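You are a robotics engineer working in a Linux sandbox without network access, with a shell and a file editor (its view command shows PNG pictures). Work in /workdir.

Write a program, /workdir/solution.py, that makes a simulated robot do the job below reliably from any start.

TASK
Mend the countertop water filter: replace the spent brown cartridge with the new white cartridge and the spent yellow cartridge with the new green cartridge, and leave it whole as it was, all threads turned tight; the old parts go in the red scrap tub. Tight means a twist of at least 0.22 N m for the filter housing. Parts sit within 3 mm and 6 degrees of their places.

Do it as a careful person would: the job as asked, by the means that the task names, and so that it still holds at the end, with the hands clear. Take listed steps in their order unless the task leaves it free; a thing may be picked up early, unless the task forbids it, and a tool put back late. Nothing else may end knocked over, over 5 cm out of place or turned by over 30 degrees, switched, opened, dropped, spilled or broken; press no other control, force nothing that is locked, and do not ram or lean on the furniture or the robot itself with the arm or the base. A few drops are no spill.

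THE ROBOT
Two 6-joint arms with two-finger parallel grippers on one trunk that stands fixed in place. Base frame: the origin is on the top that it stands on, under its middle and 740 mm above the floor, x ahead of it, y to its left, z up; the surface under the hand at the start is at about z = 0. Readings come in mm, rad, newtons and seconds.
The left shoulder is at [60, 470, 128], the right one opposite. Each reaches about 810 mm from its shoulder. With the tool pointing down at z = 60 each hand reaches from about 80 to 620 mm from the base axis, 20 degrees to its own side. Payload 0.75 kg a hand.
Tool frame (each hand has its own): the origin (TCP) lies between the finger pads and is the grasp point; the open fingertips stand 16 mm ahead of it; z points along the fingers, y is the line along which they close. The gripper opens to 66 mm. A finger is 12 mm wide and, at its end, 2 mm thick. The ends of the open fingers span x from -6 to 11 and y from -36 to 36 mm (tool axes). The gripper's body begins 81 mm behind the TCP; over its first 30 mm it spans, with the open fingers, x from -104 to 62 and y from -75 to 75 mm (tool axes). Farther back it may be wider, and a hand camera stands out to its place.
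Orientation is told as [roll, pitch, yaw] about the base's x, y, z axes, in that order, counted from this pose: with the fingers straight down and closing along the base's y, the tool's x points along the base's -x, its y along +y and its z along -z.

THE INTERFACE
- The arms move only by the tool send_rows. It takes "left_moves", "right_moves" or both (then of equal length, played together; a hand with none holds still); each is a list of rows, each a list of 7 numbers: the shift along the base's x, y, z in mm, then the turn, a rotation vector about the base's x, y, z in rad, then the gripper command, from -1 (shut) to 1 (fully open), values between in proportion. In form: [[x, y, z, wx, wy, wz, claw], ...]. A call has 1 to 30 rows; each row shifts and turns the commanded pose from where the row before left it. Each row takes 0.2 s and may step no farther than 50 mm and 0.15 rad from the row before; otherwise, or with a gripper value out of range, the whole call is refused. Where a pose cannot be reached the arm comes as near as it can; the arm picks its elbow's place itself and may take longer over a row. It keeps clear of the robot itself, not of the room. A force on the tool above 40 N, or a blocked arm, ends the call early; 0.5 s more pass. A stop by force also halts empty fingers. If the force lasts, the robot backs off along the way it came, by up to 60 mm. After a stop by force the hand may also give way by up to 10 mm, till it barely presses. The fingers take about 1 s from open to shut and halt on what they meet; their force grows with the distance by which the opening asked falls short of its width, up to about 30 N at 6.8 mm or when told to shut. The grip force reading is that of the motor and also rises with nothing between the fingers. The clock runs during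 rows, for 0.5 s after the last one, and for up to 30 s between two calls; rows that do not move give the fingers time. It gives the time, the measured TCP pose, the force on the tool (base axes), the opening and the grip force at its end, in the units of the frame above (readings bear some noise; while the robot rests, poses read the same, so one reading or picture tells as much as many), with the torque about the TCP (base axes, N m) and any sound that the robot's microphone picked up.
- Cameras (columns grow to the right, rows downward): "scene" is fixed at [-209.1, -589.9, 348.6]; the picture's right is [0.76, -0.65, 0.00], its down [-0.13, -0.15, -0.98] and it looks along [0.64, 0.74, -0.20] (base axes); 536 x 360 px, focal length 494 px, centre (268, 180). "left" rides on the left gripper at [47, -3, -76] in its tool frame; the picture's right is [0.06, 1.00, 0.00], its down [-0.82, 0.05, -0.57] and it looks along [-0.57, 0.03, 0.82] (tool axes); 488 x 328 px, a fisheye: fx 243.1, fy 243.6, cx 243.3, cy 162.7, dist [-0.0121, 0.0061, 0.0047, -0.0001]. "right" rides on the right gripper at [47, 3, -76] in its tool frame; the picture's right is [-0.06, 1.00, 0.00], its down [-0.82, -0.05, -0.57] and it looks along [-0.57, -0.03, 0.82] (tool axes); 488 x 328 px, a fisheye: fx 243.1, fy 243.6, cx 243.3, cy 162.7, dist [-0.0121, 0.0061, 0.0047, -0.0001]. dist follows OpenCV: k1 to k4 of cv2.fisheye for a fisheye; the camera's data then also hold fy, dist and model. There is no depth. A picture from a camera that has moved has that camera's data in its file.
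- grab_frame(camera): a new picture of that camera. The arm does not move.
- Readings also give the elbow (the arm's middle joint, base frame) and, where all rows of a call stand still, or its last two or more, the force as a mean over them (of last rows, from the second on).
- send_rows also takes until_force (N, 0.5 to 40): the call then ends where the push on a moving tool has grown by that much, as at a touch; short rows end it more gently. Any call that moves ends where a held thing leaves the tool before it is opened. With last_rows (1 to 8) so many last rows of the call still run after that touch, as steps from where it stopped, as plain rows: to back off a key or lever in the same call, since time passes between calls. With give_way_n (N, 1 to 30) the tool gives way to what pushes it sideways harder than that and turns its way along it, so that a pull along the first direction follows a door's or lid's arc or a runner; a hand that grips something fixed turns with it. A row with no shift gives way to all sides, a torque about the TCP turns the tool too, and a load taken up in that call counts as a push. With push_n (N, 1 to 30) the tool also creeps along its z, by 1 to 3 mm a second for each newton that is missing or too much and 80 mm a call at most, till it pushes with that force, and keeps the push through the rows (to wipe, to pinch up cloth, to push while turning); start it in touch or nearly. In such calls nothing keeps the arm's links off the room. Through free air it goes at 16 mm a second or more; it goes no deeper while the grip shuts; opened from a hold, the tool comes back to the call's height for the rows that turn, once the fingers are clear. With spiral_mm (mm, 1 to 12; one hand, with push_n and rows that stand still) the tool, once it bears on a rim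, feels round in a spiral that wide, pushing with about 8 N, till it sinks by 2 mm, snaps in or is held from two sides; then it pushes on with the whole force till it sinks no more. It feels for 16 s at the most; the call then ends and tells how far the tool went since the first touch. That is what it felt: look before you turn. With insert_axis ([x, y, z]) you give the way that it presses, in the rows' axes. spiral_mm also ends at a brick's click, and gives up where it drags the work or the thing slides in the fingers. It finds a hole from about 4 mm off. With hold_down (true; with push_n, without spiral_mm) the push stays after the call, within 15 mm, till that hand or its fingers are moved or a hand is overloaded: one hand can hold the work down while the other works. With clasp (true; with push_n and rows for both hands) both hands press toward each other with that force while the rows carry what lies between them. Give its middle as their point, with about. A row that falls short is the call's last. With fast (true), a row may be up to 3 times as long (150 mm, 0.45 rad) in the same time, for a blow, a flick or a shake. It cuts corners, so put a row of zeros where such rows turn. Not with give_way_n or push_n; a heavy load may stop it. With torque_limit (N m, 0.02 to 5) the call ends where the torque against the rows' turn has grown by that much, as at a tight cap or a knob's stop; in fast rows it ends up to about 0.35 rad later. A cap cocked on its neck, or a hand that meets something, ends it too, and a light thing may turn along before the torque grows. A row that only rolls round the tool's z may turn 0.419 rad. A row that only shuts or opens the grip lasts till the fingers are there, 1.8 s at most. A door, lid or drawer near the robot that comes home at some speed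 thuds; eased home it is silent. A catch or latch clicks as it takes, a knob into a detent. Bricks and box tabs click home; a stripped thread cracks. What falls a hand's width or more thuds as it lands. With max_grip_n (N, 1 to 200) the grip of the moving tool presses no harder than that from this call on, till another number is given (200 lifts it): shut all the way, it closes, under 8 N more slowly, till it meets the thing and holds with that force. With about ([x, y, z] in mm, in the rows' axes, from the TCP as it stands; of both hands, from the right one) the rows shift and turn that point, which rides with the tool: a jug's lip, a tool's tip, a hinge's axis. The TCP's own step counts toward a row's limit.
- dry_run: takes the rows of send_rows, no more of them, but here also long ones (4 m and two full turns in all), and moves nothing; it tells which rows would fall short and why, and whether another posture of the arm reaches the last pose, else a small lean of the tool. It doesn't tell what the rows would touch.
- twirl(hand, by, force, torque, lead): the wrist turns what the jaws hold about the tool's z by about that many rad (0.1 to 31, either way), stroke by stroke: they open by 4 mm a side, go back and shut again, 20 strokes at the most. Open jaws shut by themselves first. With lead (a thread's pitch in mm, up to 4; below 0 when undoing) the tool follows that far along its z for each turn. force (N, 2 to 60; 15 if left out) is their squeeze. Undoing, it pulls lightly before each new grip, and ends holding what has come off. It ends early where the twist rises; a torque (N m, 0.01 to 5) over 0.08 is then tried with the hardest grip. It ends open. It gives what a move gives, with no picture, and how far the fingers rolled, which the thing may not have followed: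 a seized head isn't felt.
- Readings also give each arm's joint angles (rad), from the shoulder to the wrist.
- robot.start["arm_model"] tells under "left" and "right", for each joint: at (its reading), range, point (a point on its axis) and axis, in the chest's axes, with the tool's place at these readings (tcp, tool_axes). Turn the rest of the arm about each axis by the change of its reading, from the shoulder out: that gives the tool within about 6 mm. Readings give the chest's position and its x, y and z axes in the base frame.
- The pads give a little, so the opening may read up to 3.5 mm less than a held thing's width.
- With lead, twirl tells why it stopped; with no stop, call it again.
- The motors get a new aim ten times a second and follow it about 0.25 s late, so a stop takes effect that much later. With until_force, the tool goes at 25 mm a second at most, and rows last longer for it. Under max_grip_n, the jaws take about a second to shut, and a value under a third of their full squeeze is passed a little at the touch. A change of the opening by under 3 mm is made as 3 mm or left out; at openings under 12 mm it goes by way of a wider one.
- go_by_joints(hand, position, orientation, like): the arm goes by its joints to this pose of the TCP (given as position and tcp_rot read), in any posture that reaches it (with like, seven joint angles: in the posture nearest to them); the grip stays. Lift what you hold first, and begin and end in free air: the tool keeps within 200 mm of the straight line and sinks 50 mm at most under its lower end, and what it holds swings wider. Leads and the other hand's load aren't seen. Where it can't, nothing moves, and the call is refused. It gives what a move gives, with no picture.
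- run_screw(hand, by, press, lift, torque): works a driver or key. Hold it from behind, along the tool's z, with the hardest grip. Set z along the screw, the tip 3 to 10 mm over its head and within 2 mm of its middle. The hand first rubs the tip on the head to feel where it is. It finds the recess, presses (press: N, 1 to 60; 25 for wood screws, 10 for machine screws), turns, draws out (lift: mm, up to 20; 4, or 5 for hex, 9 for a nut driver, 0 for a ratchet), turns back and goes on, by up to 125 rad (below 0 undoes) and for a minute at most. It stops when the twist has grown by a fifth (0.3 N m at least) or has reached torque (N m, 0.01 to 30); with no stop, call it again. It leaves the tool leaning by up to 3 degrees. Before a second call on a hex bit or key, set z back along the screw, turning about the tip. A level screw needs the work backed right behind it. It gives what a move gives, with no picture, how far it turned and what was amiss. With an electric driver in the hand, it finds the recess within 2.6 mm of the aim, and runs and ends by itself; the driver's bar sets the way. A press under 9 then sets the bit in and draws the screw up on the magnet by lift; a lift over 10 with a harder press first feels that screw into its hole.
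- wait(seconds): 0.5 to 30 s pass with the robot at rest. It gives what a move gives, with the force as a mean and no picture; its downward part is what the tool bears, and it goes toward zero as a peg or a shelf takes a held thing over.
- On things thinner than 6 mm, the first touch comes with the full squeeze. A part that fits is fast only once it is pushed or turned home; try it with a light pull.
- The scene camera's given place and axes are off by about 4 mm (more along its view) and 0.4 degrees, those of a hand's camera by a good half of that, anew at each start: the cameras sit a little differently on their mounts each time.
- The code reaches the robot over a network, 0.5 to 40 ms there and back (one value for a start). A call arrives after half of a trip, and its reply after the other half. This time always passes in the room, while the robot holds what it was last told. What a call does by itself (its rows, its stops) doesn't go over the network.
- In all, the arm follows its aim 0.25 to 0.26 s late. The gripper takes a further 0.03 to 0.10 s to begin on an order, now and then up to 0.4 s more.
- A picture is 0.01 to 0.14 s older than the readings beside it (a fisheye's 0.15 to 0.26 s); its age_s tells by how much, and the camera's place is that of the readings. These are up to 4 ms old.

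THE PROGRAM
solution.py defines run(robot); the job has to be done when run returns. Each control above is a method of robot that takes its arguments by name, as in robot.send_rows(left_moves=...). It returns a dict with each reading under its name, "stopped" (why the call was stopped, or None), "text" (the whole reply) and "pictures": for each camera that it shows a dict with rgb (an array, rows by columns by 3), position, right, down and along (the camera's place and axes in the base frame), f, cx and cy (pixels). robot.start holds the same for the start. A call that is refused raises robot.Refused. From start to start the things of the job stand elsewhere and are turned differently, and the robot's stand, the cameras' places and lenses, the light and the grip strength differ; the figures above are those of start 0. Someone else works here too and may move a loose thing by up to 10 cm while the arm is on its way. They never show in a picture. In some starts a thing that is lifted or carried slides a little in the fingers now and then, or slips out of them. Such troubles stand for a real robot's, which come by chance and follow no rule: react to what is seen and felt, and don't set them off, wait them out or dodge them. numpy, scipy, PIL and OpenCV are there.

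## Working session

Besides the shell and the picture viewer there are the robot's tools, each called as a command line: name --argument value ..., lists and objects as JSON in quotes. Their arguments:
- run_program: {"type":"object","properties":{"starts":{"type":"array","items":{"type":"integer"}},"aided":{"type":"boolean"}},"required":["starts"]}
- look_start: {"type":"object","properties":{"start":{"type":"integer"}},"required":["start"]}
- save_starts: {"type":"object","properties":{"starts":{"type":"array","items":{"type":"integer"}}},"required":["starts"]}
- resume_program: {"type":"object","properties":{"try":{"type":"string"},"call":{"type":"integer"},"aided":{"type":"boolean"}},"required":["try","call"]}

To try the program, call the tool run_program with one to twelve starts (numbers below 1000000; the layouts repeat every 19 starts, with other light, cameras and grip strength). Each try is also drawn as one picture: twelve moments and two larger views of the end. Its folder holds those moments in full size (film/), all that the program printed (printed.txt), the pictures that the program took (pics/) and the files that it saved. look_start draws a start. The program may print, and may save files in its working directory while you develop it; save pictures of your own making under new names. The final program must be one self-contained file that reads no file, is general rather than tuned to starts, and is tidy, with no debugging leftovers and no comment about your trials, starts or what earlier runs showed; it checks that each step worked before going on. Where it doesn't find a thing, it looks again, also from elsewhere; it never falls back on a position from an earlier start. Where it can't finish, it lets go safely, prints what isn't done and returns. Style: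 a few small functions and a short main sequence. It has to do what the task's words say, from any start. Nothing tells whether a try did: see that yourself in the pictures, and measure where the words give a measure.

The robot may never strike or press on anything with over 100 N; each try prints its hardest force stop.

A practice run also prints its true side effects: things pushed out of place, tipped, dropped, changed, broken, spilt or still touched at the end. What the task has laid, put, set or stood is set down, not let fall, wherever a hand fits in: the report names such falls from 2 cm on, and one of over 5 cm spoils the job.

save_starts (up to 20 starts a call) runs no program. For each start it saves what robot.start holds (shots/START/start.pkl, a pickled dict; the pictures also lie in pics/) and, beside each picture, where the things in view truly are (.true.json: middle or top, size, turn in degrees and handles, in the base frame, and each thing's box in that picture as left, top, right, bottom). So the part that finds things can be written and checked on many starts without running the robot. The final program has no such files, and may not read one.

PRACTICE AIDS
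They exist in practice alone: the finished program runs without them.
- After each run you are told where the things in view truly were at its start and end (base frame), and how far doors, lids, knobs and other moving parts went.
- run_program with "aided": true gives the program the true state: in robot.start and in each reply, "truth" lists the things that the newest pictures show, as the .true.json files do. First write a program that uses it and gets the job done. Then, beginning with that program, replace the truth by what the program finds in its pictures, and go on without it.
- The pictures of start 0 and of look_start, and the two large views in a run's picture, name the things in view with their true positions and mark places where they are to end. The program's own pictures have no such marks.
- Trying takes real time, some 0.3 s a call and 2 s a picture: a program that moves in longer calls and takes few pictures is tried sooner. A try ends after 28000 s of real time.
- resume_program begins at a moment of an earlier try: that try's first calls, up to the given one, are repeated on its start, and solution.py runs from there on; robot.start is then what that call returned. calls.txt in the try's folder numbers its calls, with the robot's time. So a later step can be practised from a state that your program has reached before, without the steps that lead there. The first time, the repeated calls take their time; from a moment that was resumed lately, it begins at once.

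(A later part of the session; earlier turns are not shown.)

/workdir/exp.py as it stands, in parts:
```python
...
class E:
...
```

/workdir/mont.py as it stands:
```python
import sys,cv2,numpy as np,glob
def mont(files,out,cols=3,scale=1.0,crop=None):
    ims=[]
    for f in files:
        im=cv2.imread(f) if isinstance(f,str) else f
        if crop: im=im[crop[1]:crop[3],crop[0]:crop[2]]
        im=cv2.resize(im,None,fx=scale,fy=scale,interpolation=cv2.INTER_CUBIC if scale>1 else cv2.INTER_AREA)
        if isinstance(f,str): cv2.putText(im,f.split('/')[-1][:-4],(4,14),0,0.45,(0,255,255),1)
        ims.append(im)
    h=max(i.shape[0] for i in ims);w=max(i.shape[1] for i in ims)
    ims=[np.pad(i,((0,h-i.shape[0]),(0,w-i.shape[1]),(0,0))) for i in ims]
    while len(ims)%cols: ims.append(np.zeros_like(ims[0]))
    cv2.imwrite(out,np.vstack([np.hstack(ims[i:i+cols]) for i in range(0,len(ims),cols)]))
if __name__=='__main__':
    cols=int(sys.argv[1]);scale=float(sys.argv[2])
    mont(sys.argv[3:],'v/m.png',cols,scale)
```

View /workdir/v/m.png

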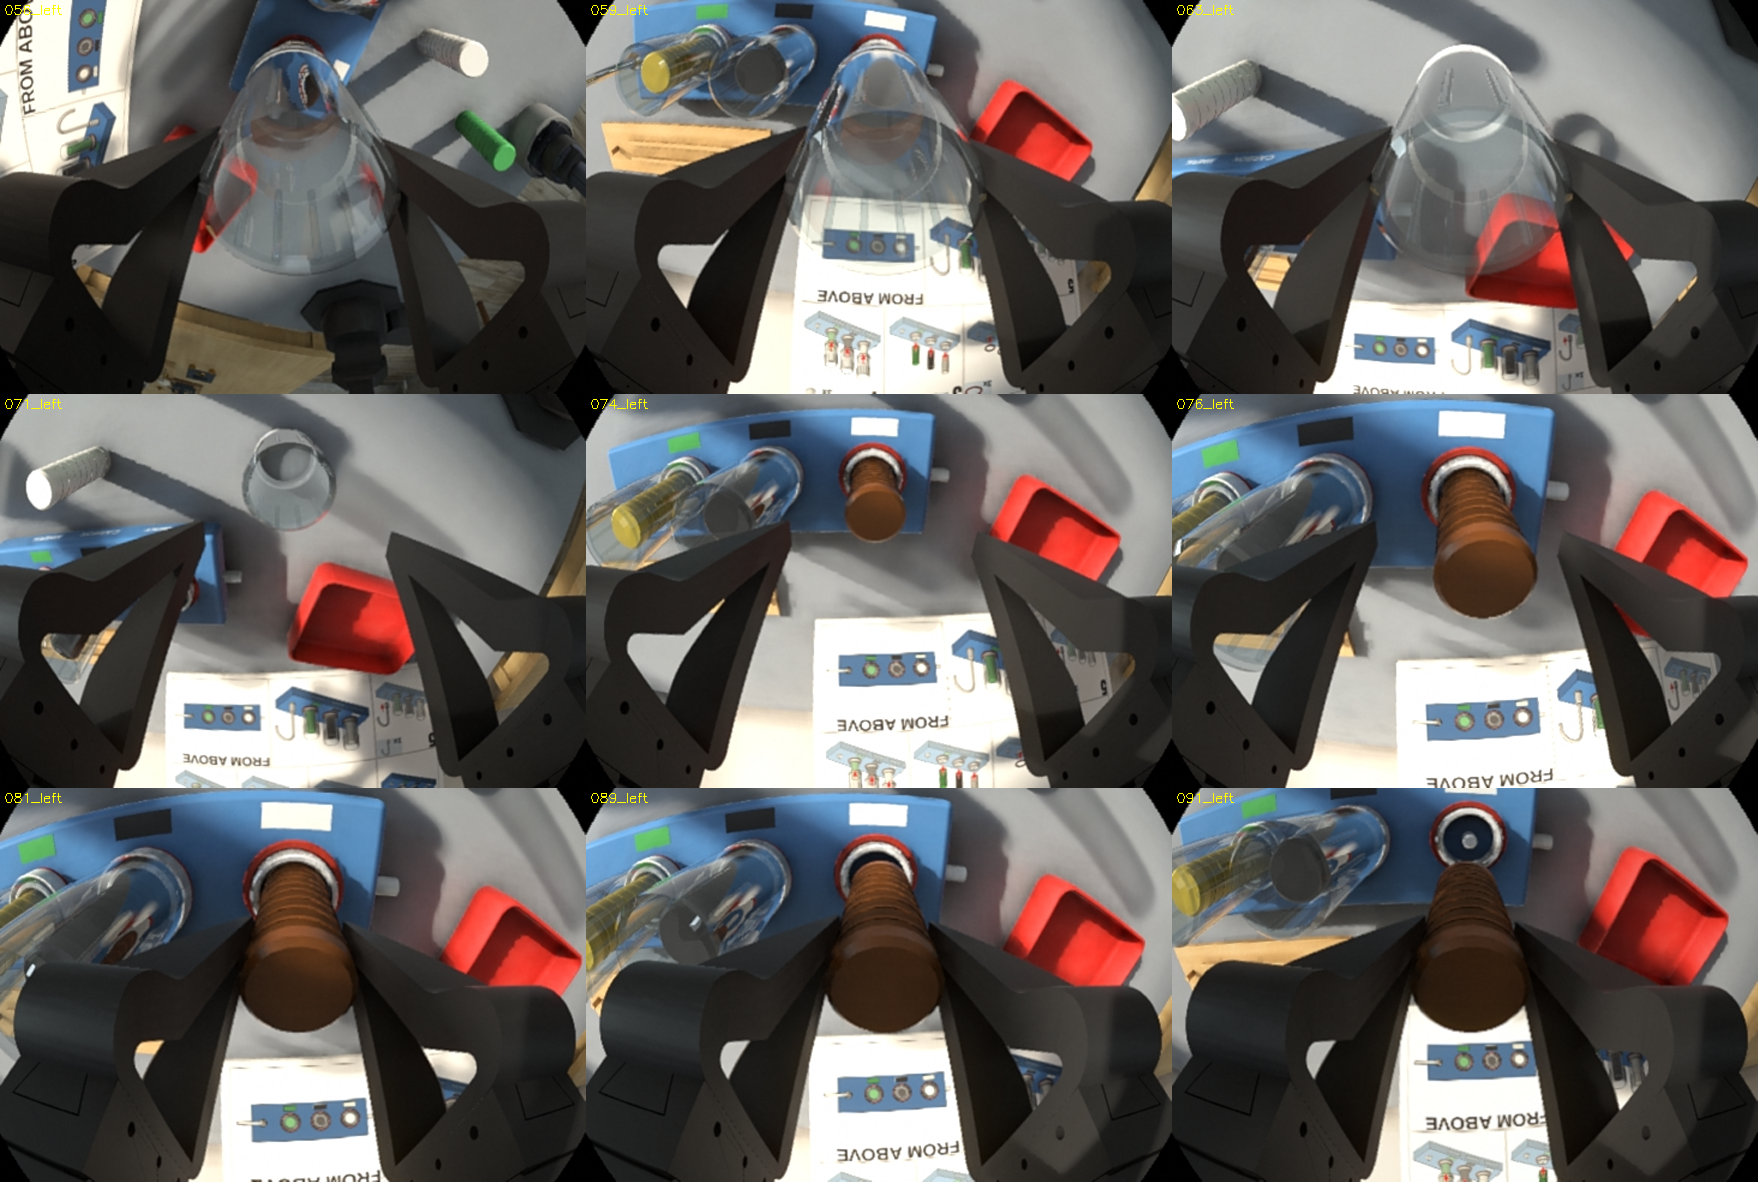

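View /workdir/v/m2.png

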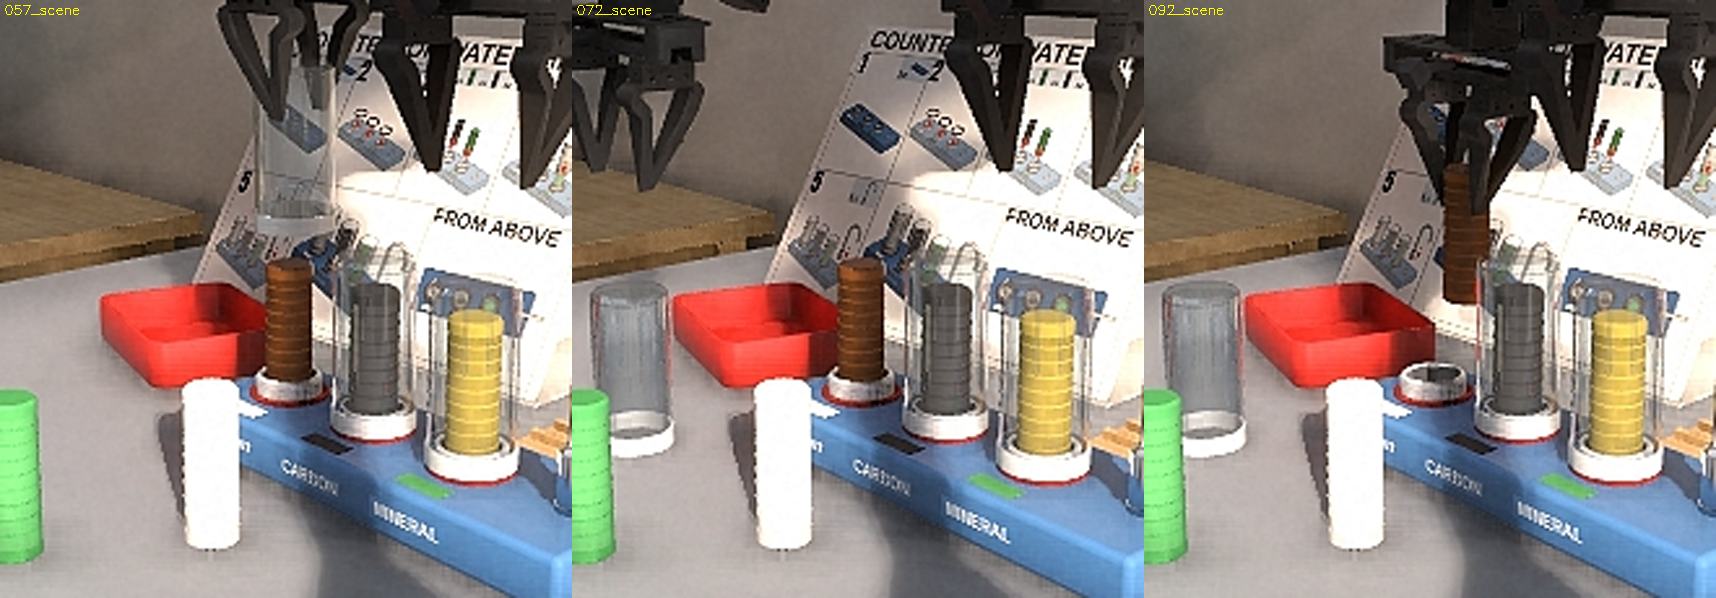

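```bash
cd /workdir; cat >> dev.py <<'EOF'
DOWN=np.diag([-1.,1,-1])
def pose_of(r,h): return Rot.from_euler('xyz',r[h+'_tcp_rot']).as_matrix()@DOWN, np.array(r[h+'_position'],float)
class Kin:
    def __init__(s,start,h):
        m=start['arm_model'][h]; k=[0,1,3,4,5,6]; s.k=k
        C=np.array(start['chest axes']).T; o=np.array(start['chest position'])
        s.q0=np.array(m['at'])[k]; s.P=np.array(m['point'])[k]@C.T+o; s.A=np.array(m['axis'])[k]@C.T
        s.A/=np.linalg.norm(s.A,axis=1)[:,None]
        s.p=C@m['tcp']+o; s.R=Rot.from_matrix(C@np.array(m['tool_axes']).T).as_matrix()
    def fk(s,q):
        R=np.eye(3);t=np.zeros(3);A=[];P=[]
        for a,p,d in zip(s.A,s.P,q-s.q0):
            A.append(R@a);P.append(R@p+t); E=cv2.Rodrigues(a*d)[0]
            t=t+R@(p-E@p); R=R@E
        p=R@s.p+t; A=np.array(A);P=np.array(P)
        return R@s.R,p,np.vstack([np.cross(A,p-P).T,A.T])
    def ik(s,R,p,q):
        q=q.copy()
        for i in range(20):
            R1,p1,J=s.fk(q); q+=np.linalg.solve(J,np.r_[p-p1,Rot.from_matrix(R@R1.T).as_rotvec()])
        return q
EOF
python3 - <<'EOF'
from dev import *
import re
s=pickle.load(open('shots/0/start.pkl','rb')); K=Kin(s,'left')
L=pickle.load(open('runs/002_start0/log.pkl','rb'))
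R,p=pose_of(s,'left')
for tag,r in L:
    if not tag.startswith('mv'): continue
    v=[float(x) for x in re.findall(r'-?\d+\.?\d*',tag)]
    p=p+v[:3]; R=Rot.from_rotvec(v[3:6]).as_matrix()@R
    q=np.array(r['left_joint angles'])[K.k]; R1,p1,J=K.fk(q); Rr,pr=pose_of(r,'left')
    qc=K.ik(R,p,q)
    tau=J.T@np.r_[np.array(r['left_force'])/1000,r['left_ft_torque']]
    print(np.array(v[:6]),'fkerr',np.linalg.norm(p1-pr).round(1),np.degrees(Rot.from_matrix(R1@Rr.T).magnitude()).round(2),'cmd-q',((qc-q)*1000).round(0),'tau',tau.round(1))
EOF
```

```text
[0. 0. 0. 0. 0. 0.] fkerr 0.4 0.06 cmd-q [-1.  0. -1. -1. -1.  0.] tau [ 0.   0.1  0.3 -0.   0.4  0.1]
[0. 0. 0. 0. 0. 0.] fkerr 0.4 0.1 cmd-q [-1.  0. -1. -1.  1.  0.] tau [-0.2  0.5 -0.5 -0.1 -0.5  0.1]
[ 34.4 -95.3 -44.    0.    0.    0. ] fkerr 0.3 0.13 cmd-q [  4.  12. -28.   1.  13.   6.] tau [ 0.1  2.3  4.4  0.   3.1 -0.1]
[0. 0. 0. 0. 0. 0.] fkerr 0.4 0.12 cmd-q [  4.   9. -23.   1.  12.   6.] tau [ 0.1  1.8  4.2  0.   3.3 -0.1]
[  0.   0. -30.   0.   0.   0.] fkerr 0.7 0.06 cmd-q [  4. -14.  -8.   1.   8.   5.] tau [ 0.1 -0.4 -4.  -0.  -3.6 -0.1]
[2. 0. 0. 0. 0. 0.] fkerr 0.6 0.13 cmd-q [  1.  -6. -21.   1.  12.   2.] tau [-0.   2.   1.9 -0.   0.6 -0. ]
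[2. 0. 0. 0. 0. 0.] fkerr 0.5 0.11 cmd-q [ -3.  -0. -26.   1.  14.  -1.] tau [0.1 2.1 3.  0.  1.6 0.1]
[2. 0. 0. 0. 0. 0.] fkerr 0.2 0.1 cmd-q [ -6.   5. -29.   1.  14.  -4.] tau [0.6 1.8 3.2 0.2 2.1 0.1]
[-2.  0.  0.  0.  0.  0.] fkerr 0.6 0.12 cmd-q [ -3.  -0. -16.   1.   9.  -1.] tau [ 0.2  0.3 -0.3  0.1 -0.5  0. ]
[-2.  0.  0.  0.  0.  0.] fkerr 0.6 0.1 cmd-q [ 1. -6. -6.  1.  6.  2.] tau [-0.2 -0.9 -2.6 -0.1 -2.  -0. ]
[-2.  0.  0.  0.  0.  0.] fkerr 0.3 0.13 cmd-q [  4. -12.  -6.   1.   8.   5.] tau [-0.4 -0.9 -4.  -0.2 -3.3 -0.1]
[0. 2. 0. 0. 0. 0.] fkerr 0.4 0.1 cmd-q [  1. -15.  -7.   1.   8.   3.] tau [ 0.  -0.8 -4.2 -0.  -3.5 -0.1]
[0. 2. 0. 0. 0. 0.] fkerr 0.4 0.12 cmd-q [ -1. -16.  -6.   1.   5.   1.] tau [ 0.3 -1.1 -4.4  0.1 -3.5  0. ]
[0. 2. 0. 0. 0. 0.] fkerr 0.2 0.1 cmd-q [ -3. -14. -10.   1.   9.  -2.] tau [ 0.3 -0.9 -4.2  0.1 -3.4  0.1]
[ 0. -2.  0.  0.  0.  0.] fkerr 0.3 0.1 cmd-q [ -1.  -7. -22.   1.  14.   1.] tau [-0.1  1.   0.4 -0.  -0.3  0. ]
[ 0. -2.  0.  0.  0.  0.] fkerr 0.6 0.1 cmd-q [  1.   1. -23.   1.  11.   3.] tau [-0.2  2.3  3.5 -0.1  2.   0. ]
[ 0. -2.  0.  0.  0.  0.] fkerr 0.7 0.11 cmd-q [  4.   9. -22.   1.  11.   5.] tau [-0.4  1.8  4.3 -0.2  3.  -0.1]
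[0. 0. 2. 0. 0. 0.] fkerr 0.2 0.11 cmd-q [  4.  10. -24.   1.  12.   5.] tau [-0.1  1.6  4.1 -0.1  3.  -0.1]
[0. 0. 2. 0. 0. 0.] fkerr 0.3 0.14 cmd-q [  4.   9. -21.   1.  10.   6.] tau [ 0.2  2.1  4.2  0.   2.8 -0.1]
[0. 0. 2. 0. 0. 0.] fkerr 0.2 0.11 cmd-q [  4.   9. -21.   1.  11.   4.] tau [-0.2  1.9  4.4 -0.2  3.1 -0.1]
[0. 0. 2. 0. 0. 0.] fkerr 0.7 0.13 cmd-q [  4.   8. -28.   1.  15.   4.] tau [ 0.2  2.   3.8  0.   2.5 -0.1]
[0. 0. 2. 0. 0. 0.] fkerr 0.4 0.11 cmd-q [  4.  10. -23.   1.  12.   4.] tau [-0.1  2.1  4.3 -0.1  3.  -0.1]
[  0.   0. -10.   0.   0.   0.] fkerr 0.5 0.06 cmd-q [  4.   3. -11.   1.   9.   3.] tau [-0.2 -1.3 -2.2 -0.2 -1.4 -0.1]
[0.  0.  0.  0.  0.  0.8] fkerr 0.6 0.06 cmd-q [-1. -5. -2. 17.  1.  4.] tau [ 0.1 -1.4 -2.4 -0.1 -1.4 -0.1]
[0.  0.  0.  0.  0.  0.8] fkerr 0.5 0.11 cmd-q [ -5. -19.  22.  22. -26.  -0.] tau [ 0.3 -0.6 -1.5 -0.  -1.  -0.1]
[ 0.   0.   0.   0.   0.  -2.4] fkerr 0.5 0.06 cmd-q [  8.  -0. -10. -14.   1.  -5.] tau [-0.5  0.6  1.3 -0.1  0.9  0.1]
[ 0.   0.   0.   0.   0.  -0.8] fkerr 0.5 0.05 cmd-q [ 11. -13.  11. -22. -21.  -3.] tau [-0.4  0.2  0.9 -0.1  0.8  0.1]
[0.  0.  0.  0.  0.  1.6] fkerr 0.2 0.05 cmd-q [  2.   2. -13.   4.   6.   5.] tau [-0.2  0.1  1.4 -0.   1.3 -0.1]
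```

```bash
cd /workdir; python3 - <<'EOF'
import glob,mont,cv2
a=[cv2.imread(f)[y:y+130,x:x+150] for f,x,y in [('runs/002_start0/pics/008_left.png',170,30),('runs/006_start0/pics/076_left.png',170,60),('runs/006_start0/pics/091_left.png',170,0),('shots/3/pics/000_right.png',220,10),('shots/4/pics/000_right.png',270,20),('shots/18/pics/000_right.png',270,20),('runs/006_start0/pics/071_left.png',170,10),('runs/006_start0/pics/068_left.png',170,20)]]
mont.mont(a,'v/m.png',4,3)
EOF
```

```text
(no output)
```

View /workdir/v/m.png

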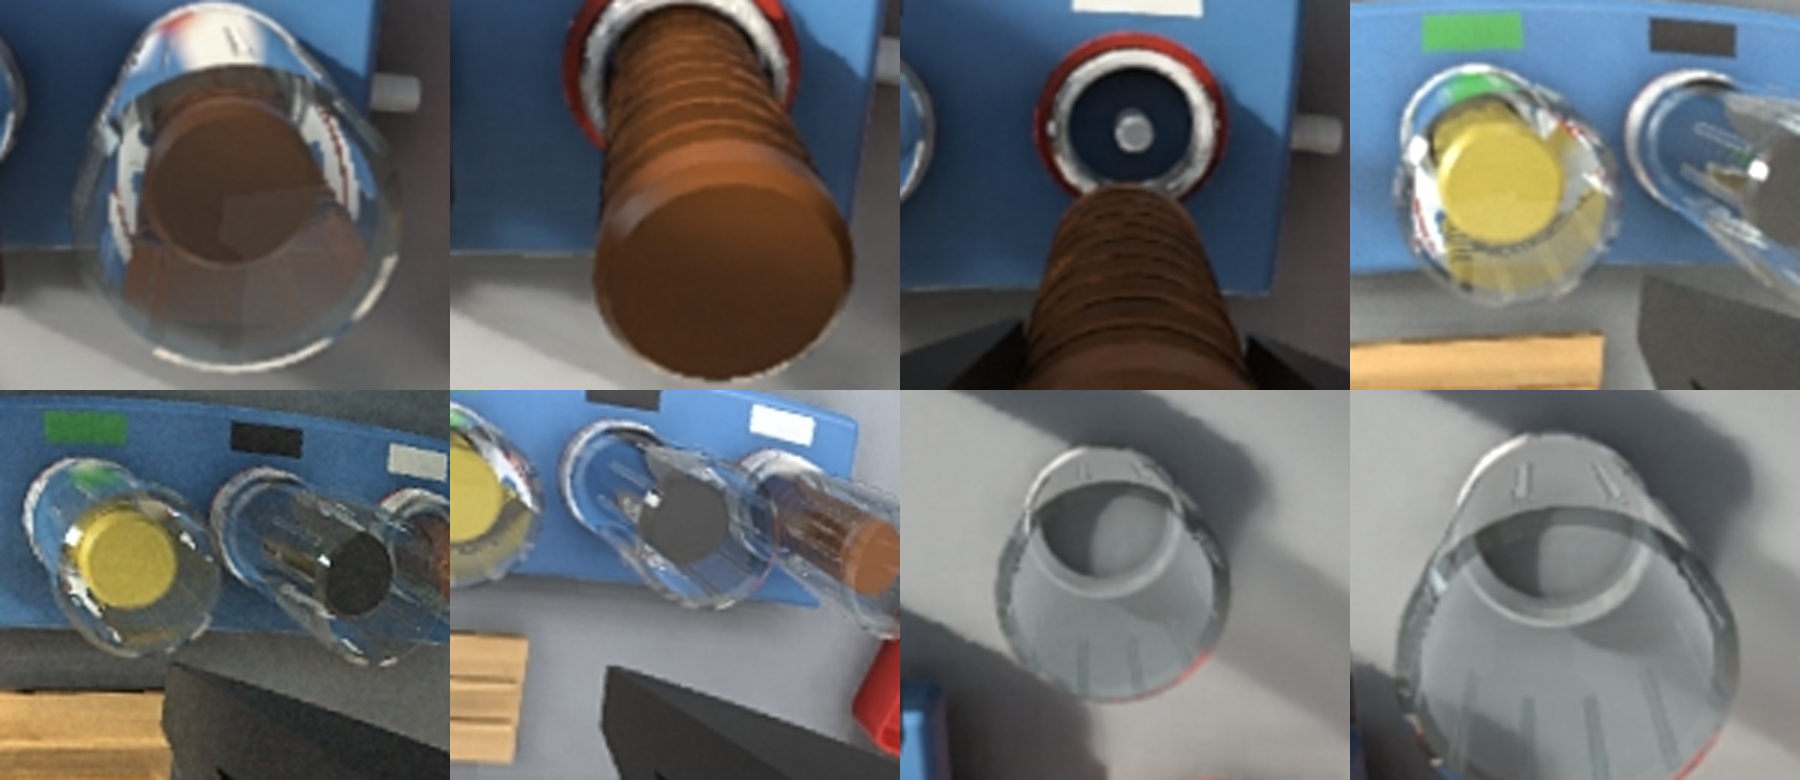

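```bash
cd /workdir; cat > body.py <<'EOF'
import numpy as np, pickle, cv2
from scipy.spatial.transform import Rotation as Rot
np.set_printoptions(precision=1,suppress=True,linewidth=200)
DOWN=np.diag([-1.,1,-1])
def rot(v): return cv2.Rodrigues(np.asarray(v,float))[0]
def unrot(R): return Rot.from_matrix(R).as_rotvec()
LOG=[]
class Arm:
    def __init__(s,robot,h):
        s.robot=robot;s.h=h;start=robot.start
        m=start['arm_model'][h]; k=[0,1,3,4,5,6]; s.k=k
        C=np.array(start['chest axes']).T; o=np.array(start['chest position'])
        s.q0=np.array(m['at'])[k]; s.P=np.array(m['point'])[k]@C.T+o; s.A=np.array(m['axis'])[k]@C.T
        s.A/=np.linalg.norm(s.A,axis=1)[:,None]
        s.p0=C@m['tcp']+o; s.R0=Rot.from_matrix(C@np.array(m['tool_axes']).T).as_matrix()
        s.read(start); s.qc=s.q.copy(); s.up=np.array([6,12,0,5,5,5])*1e-3; s.dn=np.array([-6,-12,-20,-5,-5,-5])*1e-3
    def read(s,r):
        s.r=r; s.q=np.array(r[s.h+'_joint angles'])[s.k]
        if r['stopped']: print('STOP',r['stopped'])
    def fk(s,q):
        R=np.eye(3);t=np.zeros(3);A=[];P=[]
        for a,p,d in zip(s.A,s.P,q-s.q0):
            A.append(R@a);P.append(R@p+t); E=rot(a*d)
            t=t+R@(p-E@p); R=R@E
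        p=R@s.p0+t; A=np.array(A);P=np.array(P)
        return R@s.R0,p,np.vstack([np.cross(A,p-P).T,A.T])
    def ik(s,R,p,q):
        q=q.copy()
        for i in range(40):
            R1,p1,J=s.fk(q); d=np.linalg.solve(J,np.r_[p-p1,unrot(R@R1.T)]); q+=d*min(1,.3/max(abs(d).max(),1e-9))
        return q if abs(d).max()<1e-4 and q[2]>0.1 else None
    def sync(s):
        R,p,_=s.fk(s.q)
        r=s.robot.go_by_joints(hand=s.h,position=list(p),orientation=list(Rot.from_matrix(R@DOWN.T).as_euler('xyz')),like=s.r[s.h+'_joint angles'])
        s.qc=s.q.copy(); s.read(r); print('sync',r['time_s'],(s.qc-s.q)*1000)
    def goq(s,q,tag=''):
        n=1
        while True:
            Ps=[s.fk(s.qc+(q-s.qc)*t) for t in np.linspace(0,1,n+1)]
            rows=[[*(b[1]-a[1]),*unrot(b[0]@a[0].T),1] for a,b in zip(Ps,Ps[1:])]
            A=np.array(rows)
            if np.linalg.norm(A[:,:3],axis=1).max()<30 and np.linalg.norm(A[:,3:6],axis=1).max()<.145: break
            n+=1
        q0=s.q; rows.append([0]*6+[1])
        for i in range(0,len(rows),30): s.read(s.robot.send_rows(**{s.h+'_moves':rows[i:i+30]}))
        s.qc=q.copy(); lag=s.qc-s.q; mv=s.q-q0
        s.up=np.where(mv>.003,lag,np.maximum(s.up,lag)); s.dn=np.where(mv<-.003,lag,np.minimum(s.dn,lag))
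        LOG.append(('mv',s.h,s.qc.copy(),s.q.copy(),q0,tag))
    def go(s,R,p,it=1,j6=None):
        q=s.q.copy()
        if j6 is not None: q[5]=j6
        qt=s.ik(R,np.array(p,float),q)
        if qt is None or abs(qt[5])>3: print('unreach',p); return False
        o=[]
        for i in range(it):
            e=qt-s.q
            s.goq(np.where(abs(e)<.0012,s.qc,qt+np.where(e>0,s.up,s.dn)),i)
            R1,p1,_=s.fk(s.q); o.append(f'{p1-p} {np.degrees(np.linalg.norm(unrot(R1@R.T))):.1f}')
        if it>1: print(s.h,' | '.join(o))
        return True
    def pic(s,tag):
        r=s.robot.grab_frame(camera=s.h); LOG.append(('pic',s.h,s.q.copy(),r['pictures'][s.h],{k:v for k,v in s.r.items() if k not in('truth','pictures','text')},tag,r.get('truth')))
def run(robot):
    L,Rr=Arm(robot,'left'),Arm(robot,'right')
    T={t['name']:np.array(t['centre']) for t in robot.start['truth'] if 'centre' in t}
    for a,sg in((L,1),(Rr,-1)):
        a.sync(); a.go(DOWN,[200,190*sg,290])
    for a,sg in((L,1),(Rr,-1)):
        for j6 in (-2.6,-1.55,-.5,.5,1.55,2.6):
            q=a.qc.copy(); q[5]=j6; a.goq(q); a.pic('survey')
    for a,sg,nm,b in((L,1,'spent brown cartridge',Rr),(Rr,-1,'spent yellow cartridge',L)):
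        b.go(DOWN,[220,-330*sg,290])
        x,y,_=T[nm]
        for d,z,yaw,lean,it in [((0,0),235,0,0,1),((0,0),190,0,0,4),((3,3),190,0,0,3),((-3,-3),190,0,0,3),((0,0),190,1.2,0,1),((0,0),190,-1.2,0,1),((0,0),190,-2.4,0,1),((0,0),235,0,0,3),((-60,-40*sg),235,0,0,1),((-50,60*sg),235,0,0,1),((-20,0),245,0,.4,1),((-100,0),245,0,-.3,1)]:
            R=rot([0,lean,0])@rot([0,0,yaw*sg])@DOWN
            if a.go(R,[x+d[0],y+d[1],z],it,j6=.9+yaw): a.pic('cal')
        a.go(DOWN,[200,250*sg,290])
    pickle.dump((robot.start,LOG),open('log.pkl','wb'))
EOF
cp body.py solution.py
```

```text
(no output)
```

run_program --starts '[5]' --aided true

```text
start 5: the program ran to its end; ended at 115 s after 94 calls; force stops 0; side effects: none; picture: runs/007_start5/film.png
truly, at the start (base frame, mm): red seal middle [300.0, 15.0, 40.0], turned -90.0 degrees; white cartridge middle [161.0, -61.0, 48.0], turned -161.0 degrees; red seal middle [300.0, -70.0, 40.0], turned -90.0 degrees; black cartridge middle [300.0, -70.0, 86.0], turned -90.0 degrees; red seal middle [300.0, -155.0, 40.0], turned -90.0 degrees; green cartridge middle [197.0, -158.0, 48.0], turned -63.0 degrees; filter housing middle [300.0, 15.0, 98.0], turned -90.0 degrees; filter housing middle [300.0, -70.0, 98.0], turned -90.0 degrees; filter housing middle [300.0, -155.0, 98.0], turned -90.0 degrees; filter spout middle [300.0, -265.0, 125.0], turned -90.0 degrees; spent brown cartridge middle [300.0, 15.0, 86.0], turned -90.0 degrees; spent yellow cartridge middle [300.0, -155.0, 86.0], turned -90.0 degrees; red scrap tub top [252.0, 234.0, 4.0], turned -91.0 degrees; seal board middle [440.0, -240.0, 13.0], turned -90.0 degrees; filter base middle [300.0, -91.0, 30.0], turned -90.0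 degrees; red scrap tub middle [252.0, 234.0, 20.0], turned -91.0 degrees
truly, at the end (base frame, mm): red seal middle [300.0, 15.0, 40.0], turned -90.0 degrees; white cartridge middle [161.0, -61.0, 48.0], turned -161.0 degrees; red seal middle [300.0, -70.0, 40.0], turned -90.0 degrees; black cartridge middle [300.0, -70.0, 86.0], turned -90.0 degrees; red seal middle [300.0, -155.0, 40.0], turned -90.0 degrees; green cartridge middle [197.0, -158.0, 48.0], turned -63.0 degrees; filter housing middle [300.0, 15.0, 98.0], turned -90.0 degrees; filter housing middle [300.0, -70.0, 98.0], turned -90.0 degrees; filter housing middle [300.0, -155.0, 98.0], turned -90.0 degrees; filter spout middle [300.0, -265.0, 125.0], turned -90.0 degrees; spent brown cartridge middle [300.0, 15.0, 86.0], turned -90.0 degrees; spent yellow cartridge middle [300.0, -155.0, 86.0], turned -90.0 degrees; red scrap tub top [252.0, 234.0, 4.0], turned -91.0 degrees; red scrap tub middle [252.0, 234.0, 20.0], turned -91.0 degrees; filter base middle [300.0, -91.0, 30.0], turned -90.0 degrees; seal board middle [440.0, -240.0, 13.0], turned -90.0 degrees
sync 0.8 [ 0. -6. -3.  0.  0.  0.]
sync 3.3 [ 0. -2. -5.  0.  1.  0.]
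left [  0.7  -1.1 -10.9] 1.2 | [-0.1  0.4 -0.1] 0.2 | [1.6 1.1 0.9] 0.5 | [ 1.  -0.8 -8.8] 1.0
left [1.6 1.3 2.4] 0.3 | [ 3.2 -2.4  8. ] 1.6 | [ 0.6  1.1 -2.4] 0.4
left [-1.3 -1.1  1.5] 0.7 | [-0.5 -0.5 -0.3] 0.1 | [-0.3 -0.4  0.8] 0.3
left [1.3 0.8 0.1] 0.6 | [ 1.  -0.9 -1.4] 0.3 | [ 0.9 -0.6 -1.7] 0.2
unreach [np.float64(240.0), np.float64(-25.0), 235]
unreach [np.float64(280.0), np.float64(15.0), 245]
right [-1.1 -3.  -7. ] 1.3 | [0.9 0.9 0.6] 0.2 | [-0.7  0.8  1.7] 0.3 | [ 1.2 -0.7 -1.7] 0.2
right [-0.1  0.8 -1.6] 0.2 | [-0.5  0.6  1.1] 0.3 | [0.7 1.  1.1] 0.1
right [1.1 0.9 0.5] 0.2 | [-1.1 -0.7  1.3] 0.2 | [ 0.2 -0.3 -1. ] 0.2
right [-1.5 -1.4 -3.7] 0.4 | [-0.3 -0.7  1.7] 0.2 | [0.7 0.7 1.3] 0.3
```

run_program --starts '[18,16,8,4]' --aided true

```text
start 18: the program ran to its end; ended at 115 s after 94 calls; force stops 0; side effects: none; picture: runs/008_start18/film.png
truly, at the start (base frame, mm): red seal middle [300.0, 15.0, 40.0], turned -90.0 degrees; white cartridge middle [129.0, 77.0, 48.0], turned -25.0 degrees; red seal middle [300.0, -70.0, 40.0], turned -90.0 degrees; black cartridge middle [300.0, -70.0, 86.0], turned -90.0 degrees; red seal middle [300.0, -155.0, 40.0], turned -90.0 degrees; green cartridge middle [168.0, -66.0, 48.0], turned 134.0 degrees; filter housing middle [300.0, 15.0, 98.0], turned -90.0 degrees; filter housing middle [300.0, -70.0, 98.0], turned -90.0 degrees; filter housing middle [300.0, -155.0, 98.0], turned -90.0 degrees; filter spout middle [300.0, -265.0, 125.0], turned -90.0 degrees; spent brown cartridge middle [300.0, 15.0, 86.0], turned -90.0 degrees; spent yellow cartridge middle [300.0, -155.0, 86.0], turned -90.0 degrees; red scrap tub top [390.0, 223.0, 4.0], turned -103.0 degrees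; red scrap tub middle [390.0, 223.0, 20.0], turned -103.0 degrees; filter base middle [300.0, -91.0, 30.0], turned -90.0 degrees; leaflet middle [608.0, 43.0, 133.0], turned -89.0 degrees
truly, at the end (base frame, mm): red seal middle [300.0, 15.0, 40.0], turned -90.0 degrees; white cartridge middle [129.0, 77.0, 48.0], turned -25.0 degrees; red seal middle [300.0, -70.0, 40.0], turned -90.0 degrees; black cartridge middle [300.0, -70.0, 86.0], turned -90.0 degrees; red seal middle [300.0, -155.0, 40.0], turned -90.0 degrees; green cartridge middle [168.0, -66.0, 48.0], turned 134.0 degrees; filter housing middle [300.0, 15.0, 98.0], turned -90.0 degrees; filter housing middle [300.0, -70.0, 98.0], turned -90.0 degrees; filter housing middle [300.0, -155.0, 98.0], turned -90.0 degrees; filter spout middle [300.0, -265.0, 125.0], turned -90.0 degrees; spent brown cartridge middle [300.0, 15.0, 86.0], turned -90.0 degrees; spent yellow cartridge middle [300.0, -155.0, 86.0], turned -90.0 degrees; red scrap tub top [390.0, 223.0, 4.0], turned -103.0 degrees; filter base middle [300.0, -91.0, 30.0], turned -90.0 degrees; red scrap tub middle [390.0, 223.0, 20.0], turned -103.0 degrees; seal board middle [440.0, -240.0, 13.0], turned -90.0 degrees
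sync 0.8 [ 0. -6. -5. -1.  2.  0.]
sync 3.5 [ 0. -5. -2.  0.  0.  0.]
left [ 1.4 -2.1 -7.9] 1.1 | [0.3 1.2 0.4] 0.5 | [ 0.4 -1.9 -0. ] 0.1 | [ 0.5 -2.1 -0.6] 0.3
left [-0.6 -1.  -0.3] 0.3 | [ 0.5 -0.8  3. ] 0.6 | [ 0.2  1.8 -1.8] 0.4
left [-1.9  1.8 -3.6] 0.9 | [-0.5 -0.8  0.3] 0.2 | [ 0.8 -0.8 -0.6] 0.3
left [ 0.8  0.4 -1.7] 0.4 | [-0.9  0.3  1.6] 0.3 | [ 0.7 -1.7  1.1] 0.7
unreach [np.float64(240.0), np.float64(-25.0), 235]
unreach [np.float64(280.0), np.float64(15.0), 245]
right [ 1.1  2.4 -3.5] 0.5 | [-0.4 -0.9 -1.3] 0.2 | [-1.7 -0.6 -1.3] 0.4 | [-2.  -0.   0.6] 0.5
right [-0.5 -1.4 -0.8] 0.3 | [ 0.1 -0.6  1. ] 0.4 | [0.  1.  0.6] 0.5
right [-0.3 -1.3 -1. ] 0.2 | [-0.4 -1.8 -1.1] 0.3 | [-0.3  0.2 -0. ] 0.3
right [-0.9 -1.5 -1. ] 0.3 | [-0.8 -0.   2.6] 0.3 | [-1.3  0.5  0. ] 0.2

start 16: the program ran to its end; ended at 117 s after 98 calls; force stops 0; side effects: none; picture: runs/008_start16/film.png
truly, at the start (base frame, mm): red seal middle [200.0, 65.0, 40.0], turned -90.0 degrees; white cartridge middle [-20.0, 189.0, 48.0], turned 129.0 degrees; red seal middle [200.0, -20.0, 40.0], turned -90.0 degrees; black cartridge middle [200.0, -20.0, 86.0], turned -90.0 degrees; red seal middle [200.0, -105.0, 40.0], turned -90.0 degrees; green cartridge middle [305.0, 65.0, 48.0], turned 40.0 degrees; filter housing middle [200.0, 65.0, 98.0], turned -90.0 degrees; filter housing middle [200.0, -20.0, 98.0], turned -90.0 degrees; filter housing middle [200.0, -105.0, 98.0], turned -90.0 degrees; filter spout middle [200.0, -215.0, 125.0], turned -90.0 degrees; spent brown cartridge middle [200.0, 65.0, 86.0], turned -90.0 degrees; spent yellow cartridge middle [200.0, -105.0, 86.0], turned -90.0 degrees; red scrap tub top [254.0, 285.0, 4.0], turned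 -80.0 degrees; leaflet middle [498.0, 83.0, 133.0], turned -92.0 degrees; seal board middle [340.0, -190.0, 13.0], turned -90.0 degrees; filter base middle [200.0, -41.0, 30.0], turned -90.0 degrees
truly, at the end (base frame, mm): red seal middle [200.0, 65.0, 40.0], turned -90.0 degrees; white cartridge middle [-20.0, 189.0, 48.0], turned 129.0 degrees; red seal middle [200.0, -20.0, 40.0], turned -90.0 degrees; black cartridge middle [200.0, -20.0, 86.0], turned -90.0 degrees; red seal middle [200.0, -105.0, 40.0], turned -90.0 degrees; green cartridge middle [305.0, 65.0, 48.0], turned 40.0 degrees; filter housing middle [200.0, 65.0, 98.0], turned -90.0 degrees; filter housing middle [200.0, -20.0, 98.0], turned -90.0 degrees; filter housing middle [200.0, -105.0, 98.0], turned -90.0 degrees; filter spout middle [200.0, -215.0, 125.0], turned -90.0 degrees; spent brown cartridge middle [200.0, 65.0, 86.0], turned -90.0 degrees; spent yellow cartridge middle [200.0, -105.0, 86.0], turned -90.0 degrees; red scrap tub top [254.0, 285.0, 4.0], turned -80.0 degrees; red scrap tub middle [254.0, 285.0, 20.0], turned -80.0 degrees; seal board middle [340.0, -190.0, 13.0], turned -90.0 degrees; filter base middle [200.0, -41.0, 30.0], turned -90.0 degrees
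sync 0.8 [ 0. -6. -2.  2.  0.  0.]
sync 3.4 [ 0. -7. -2.  0.  0.  0.]
left [-0.5 -2.6 -5.1] 0.7 | [-1.  -0.1  0. ] 0.2 | [-0.5  0.5  0. ] 0.2 | [-1.  -0.8  0. ] 0.2
left [0.8 0.6 0.6] 0.2 | [ 1.3  1.  -1.1] 0.3 | [-0.3 -0.1 -0.5] 0.2
left [-2.3  1.4  0.3] 0.4 | [-1.1 -2.2  0.6] 0.4 | [ 1.5 -0.4 -0.9] 0.2
left [-0.3  0.7 -4.4] 0.4 | [0.1 0.  3.6] 0.1 | [ 0.3 -0.4 -0.5] 0.1
right [ 1.2  2.4 -4.4] 0.5 | [ 0.2 -0.1 -1.5] 0.3 | [ 0.5 -0.4  0.4] 0.3 | [-0.7 -0.3  0.3] 0.2
right [ 0.7 -0.7 -1.6] 0.3 | [ 0.9 -0.1  0.9] 0.2 | [-0.2 -0.3 -1. ] 0.2
right [ 1.  -0.2  1. ] 0.3 | [-0.8  0.5  1. ] 0.2 | [-0.9  0.3  0.7] 0.2
right [-1.1 -0.2 -1.2] 0.3 | [-0.2  0.  -0.3] 0.3 | [0.3 0.6 0.9] 0.4

start 8: the program ran to its end; ended at 120 s after 98 calls; force stops 0; side effects: none; picture: runs/008_start8/film.png
truly, at the start (base frame, mm): red seal middle [250.0, 115.0, 40.0], turned -90.0 degrees; white cartridge middle [56.0, 112.0, 48.0], turned -65.0 degrees; red seal middle [250.0, 30.0, 40.0], turned -90.0 degrees; black cartridge middle [250.0, 30.0, 86.0], turned -90.0 degrees; red seal middle [250.0, -55.0, 40.0], turned -90.0 degrees; green cartridge middle [130.0, 305.0, 48.0], turned -124.0 degrees; filter housing middle [250.0, 115.0, 98.0], turned -90.0 degrees; filter housing middle [250.0, 30.0, 98.0], turned -90.0 degrees; filter housing middle [250.0, -55.0, 98.0], turned -90.0 degrees; filter spout middle [250.0, -165.0, 125.0], turned -90.0 degrees; spent brown cartridge middle [250.0, 115.0, 86.0], turned -90.0 degrees; spent yellow cartridge middle [250.0, -55.0, 86.0], turned -90.0 degrees; red scrap tub top [281.0, 319.0, 4.0], turned -75.0 degrees; leaflet middle [489.0, 240.0, 133.0], turned -90.0 degrees; filter base middle [250.0, 9.0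, 30.0], turned -90.0 degrees; seal board middle [390.0, -140.0, 13.0], turned -90.0 degrees
truly, at the end (base frame, mm): red seal middle [250.0, 115.0, 40.0], turned -90.0 degrees; white cartridge middle [56.0, 112.0, 48.0], turned -65.0 degrees; red seal middle [250.0, 30.0, 40.0], turned -90.0 degrees; black cartridge middle [250.0, 30.0, 86.0], turned -90.0 degrees; red seal middle [250.0, -55.0, 40.0], turned -90.0 degrees; green cartridge middle [130.0, 305.0, 48.0], turned -124.0 degrees; filter housing middle [250.0, 115.0, 98.0], turned -90.0 degrees; filter housing middle [250.0, 30.0, 98.0], turned -90.0 degrees; filter housing middle [250.0, -55.0, 98.0], turned -90.0 degrees; filter spout middle [250.0, -165.0, 125.0], turned -90.0 degrees; spent brown cartridge middle [250.0, 115.0, 86.0], turned -90.0 degrees; spent yellow cartridge middle [250.0, -55.0, 86.0], turned -90.0 degrees; red scrap tub top [281.0, 319.0, 4.0], turned -75.0 degrees; red scrap tub middle [281.0, 319.0, 20.0], turned -75.0 degrees; leaflet middle [489.0, 240.0, 133.0], turned -90.0 degrees; seal board middle [390.0, -140.0, 13.0], turned -90.0 degrees
sync 0.8 [ 0. -4. -4.  0.  0.  0.]
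sync 3.5 [  0. -17.   3.  -3.  -7.   0.]
left [ 1.6 -1.7 -2.2] 0.4 | [0.5 0.4 0.1] 0.3 | [0.1 1.1 0.1] 0.2 | [ 0.9 -0.3 -0.8] 0.4
left [-0.9 -0.5 -0.4] 0.2 | [1.  0.7 0.4] 0.6 | [-0.1  0.2 -0.2] 0.2
left [-0.8  0.4 -0.6] 0.2 | [ 0.   0.9 -0.6] 0.4 | [ 0.  -0.3 -0. ] 0.1
left [-0.6 -1.4 -1.5] 0.5 | [-2.  -0.4 -1.5] 0.6 | [-0.3  0.3  0.5] 0.3
right [ 1.   0.8 -9.6] 1.5 | [-0.7 -0.   0.9] 0.3 | [-0.5 -0.1  1. ] 0.3 | [ 1.1  2.4 -0.3] 0.8
right [2.2 0.5 0.5] 0.3 | [ 0.3 -1.4 -1.7] 0.5 | [ 0.3 -0.   0.7] 0.2
right [-0.5  0.6  1.1] 0.3 | [-1.4 -1.4 -1.7] 0.6 | [ 0.1  0.9 -1.5] 0.2
right [-0.   1.2 -0.9] 0.2 | [-1.   0.9 -0. ] 0.1 | [-1.1 -0.2 -0. ] 0.2

start 4: the program ran to its end; ended at 113 s after 94 calls; force stops 0; side effects: none; picture: runs/008_start4/film.png
truly, at the start (base frame, mm): red seal middle [300.0, 15.0, 40.0], turned -90.0 degrees; white cartridge middle [158.0, -83.0, 48.0], turned -156.0 degrees; red seal middle [300.0, -70.0, 40.0], turned -90.0 degrees; black cartridge middle [300.0, -70.0, 86.0], turned -90.0 degrees; red seal middle [300.0, -155.0, 40.0], turned -90.0 degrees; green cartridge middle [153.0, 7.0, 48.0], turned 91.0 degrees; filter housing middle [300.0, 15.0, 98.0], turned -90.0 degrees; filter housing middle [300.0, -70.0, 98.0], turned -90.0 degrees; filter housing middle [300.0, -155.0, 98.0], turned -90.0 degrees; filter spout middle [300.0, -265.0, 125.0], turned -90.0 degrees; spent brown cartridge middle [300.0, 15.0, 86.0], turned -90.0 degrees; spent yellow cartridge middle [300.0, -155.0, 86.0], turned -90.0 degrees; red scrap tub top [335.0, 236.0, 4.0], turned -68.0 degrees; filter base middle [300.0, -91.0, 30.0], turned -90.0 degrees; red scrap tub middle [335.0, 236.0, 20.0], turned -68.0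 degrees; leaflet middle [599.0, 26.0, 133.0], turned -91.0 degrees
truly, at the end (base frame, mm): red seal middle [300.0, 15.0, 40.0], turned -90.0 degrees; white cartridge middle [158.0, -83.0, 48.0], turned -156.0 degrees; red seal middle [300.0, -70.0, 40.0], turned -90.0 degrees; black cartridge middle [300.0, -70.0, 86.0], turned -90.0 degrees; red seal middle [300.0, -155.0, 40.0], turned -90.0 degrees; green cartridge middle [153.0, 7.0, 48.0], turned 91.0 degrees; filter housing middle [300.0, 15.0, 98.0], turned -90.0 degrees; filter housing middle [300.0, -70.0, 98.0], turned -90.0 degrees; filter housing middle [300.0, -155.0, 98.0], turned -90.0 degrees; filter spout middle [300.0, -265.0, 125.0], turned -90.0 degrees; spent brown cartridge middle [300.0, 15.0, 86.0], turned -90.0 degrees; spent yellow cartridge middle [300.0, -155.0, 86.0], turned -90.0 degrees; red scrap tub top [335.0, 236.0, 4.0], turned -68.0 degrees; red scrap tub middle [335.0, 236.0, 20.0], turned -68.0 degrees; filter base middle [300.0, -91.0, 30.0], turned -90.0 degrees; seal board middle [440.0, -240.0, 13.0], turned -90.0 degrees
sync 0.8 [ 0. -9. -2.  0. -3.  0.]
sync 3.6 [ 0. -3. -1. -1.  2.  1.]
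left [ 0.7 -2.  -8.8] 0.9 | [ 1.2  0.7 -0. ] 0.5 | [0.6 0.6 2. ] 0.4 | [-0.1 -0.5 -0.5] 0.2
left [ 0.1 -1.5 -0.2] 0.3 | [ 0.3  0.1 -0.6] 0.3 | [ 0.4  0.8 -0.1] 0.2
left [-0.4  0.1 -0.1] 0.2 | [-0.1 -0.6 -0.6] 0.3 | [-0.2 -0.3  0.9] 0.1
left [-0.7 -0.4  0.3] 0.4 | [ 0.7 -1.9 -4.2] 0.3 | [-1.7  1.4 -0.4] 0.6
unreach [np.float64(240.0), np.float64(-25.0), 235]
unreach [np.float64(280.0), np.float64(15.0), 245]
right [ 0.6 -1.  -4.7] 1.2 | [ 0.2  0.4 -1.7] 0.6 | [-0.2  0.5  2.3] 0.3 | [-0.7 -0.2  0.7] 0.4
right [ 2.5 -2.9 -2.3] 0.5 | [ 0.4  0.3 -1. ] 0.1 | [-0.6  0.3  1.1] 0.3
right [-0.2  0.2  0. ] 0.1 | [ 0.1 -0.1  1.2] 0.2 | [-0.8  1.1  1.2] 0.3
right [-0.6 -0.7 -2.8] 0.5 | [-0.2  0.5  0.5] 0.2 | [-0.2  0.5 -0.4] 0.2
```

```bash
cd /workdir; python3 mont.py 4 0.85 $(ls runs/007_start5/pics/*_left.png | sed -n '2,7p') $(ls runs/007_start5/pics/*_right.png | sed -n '2,7p')
```

```text
(no output)
```

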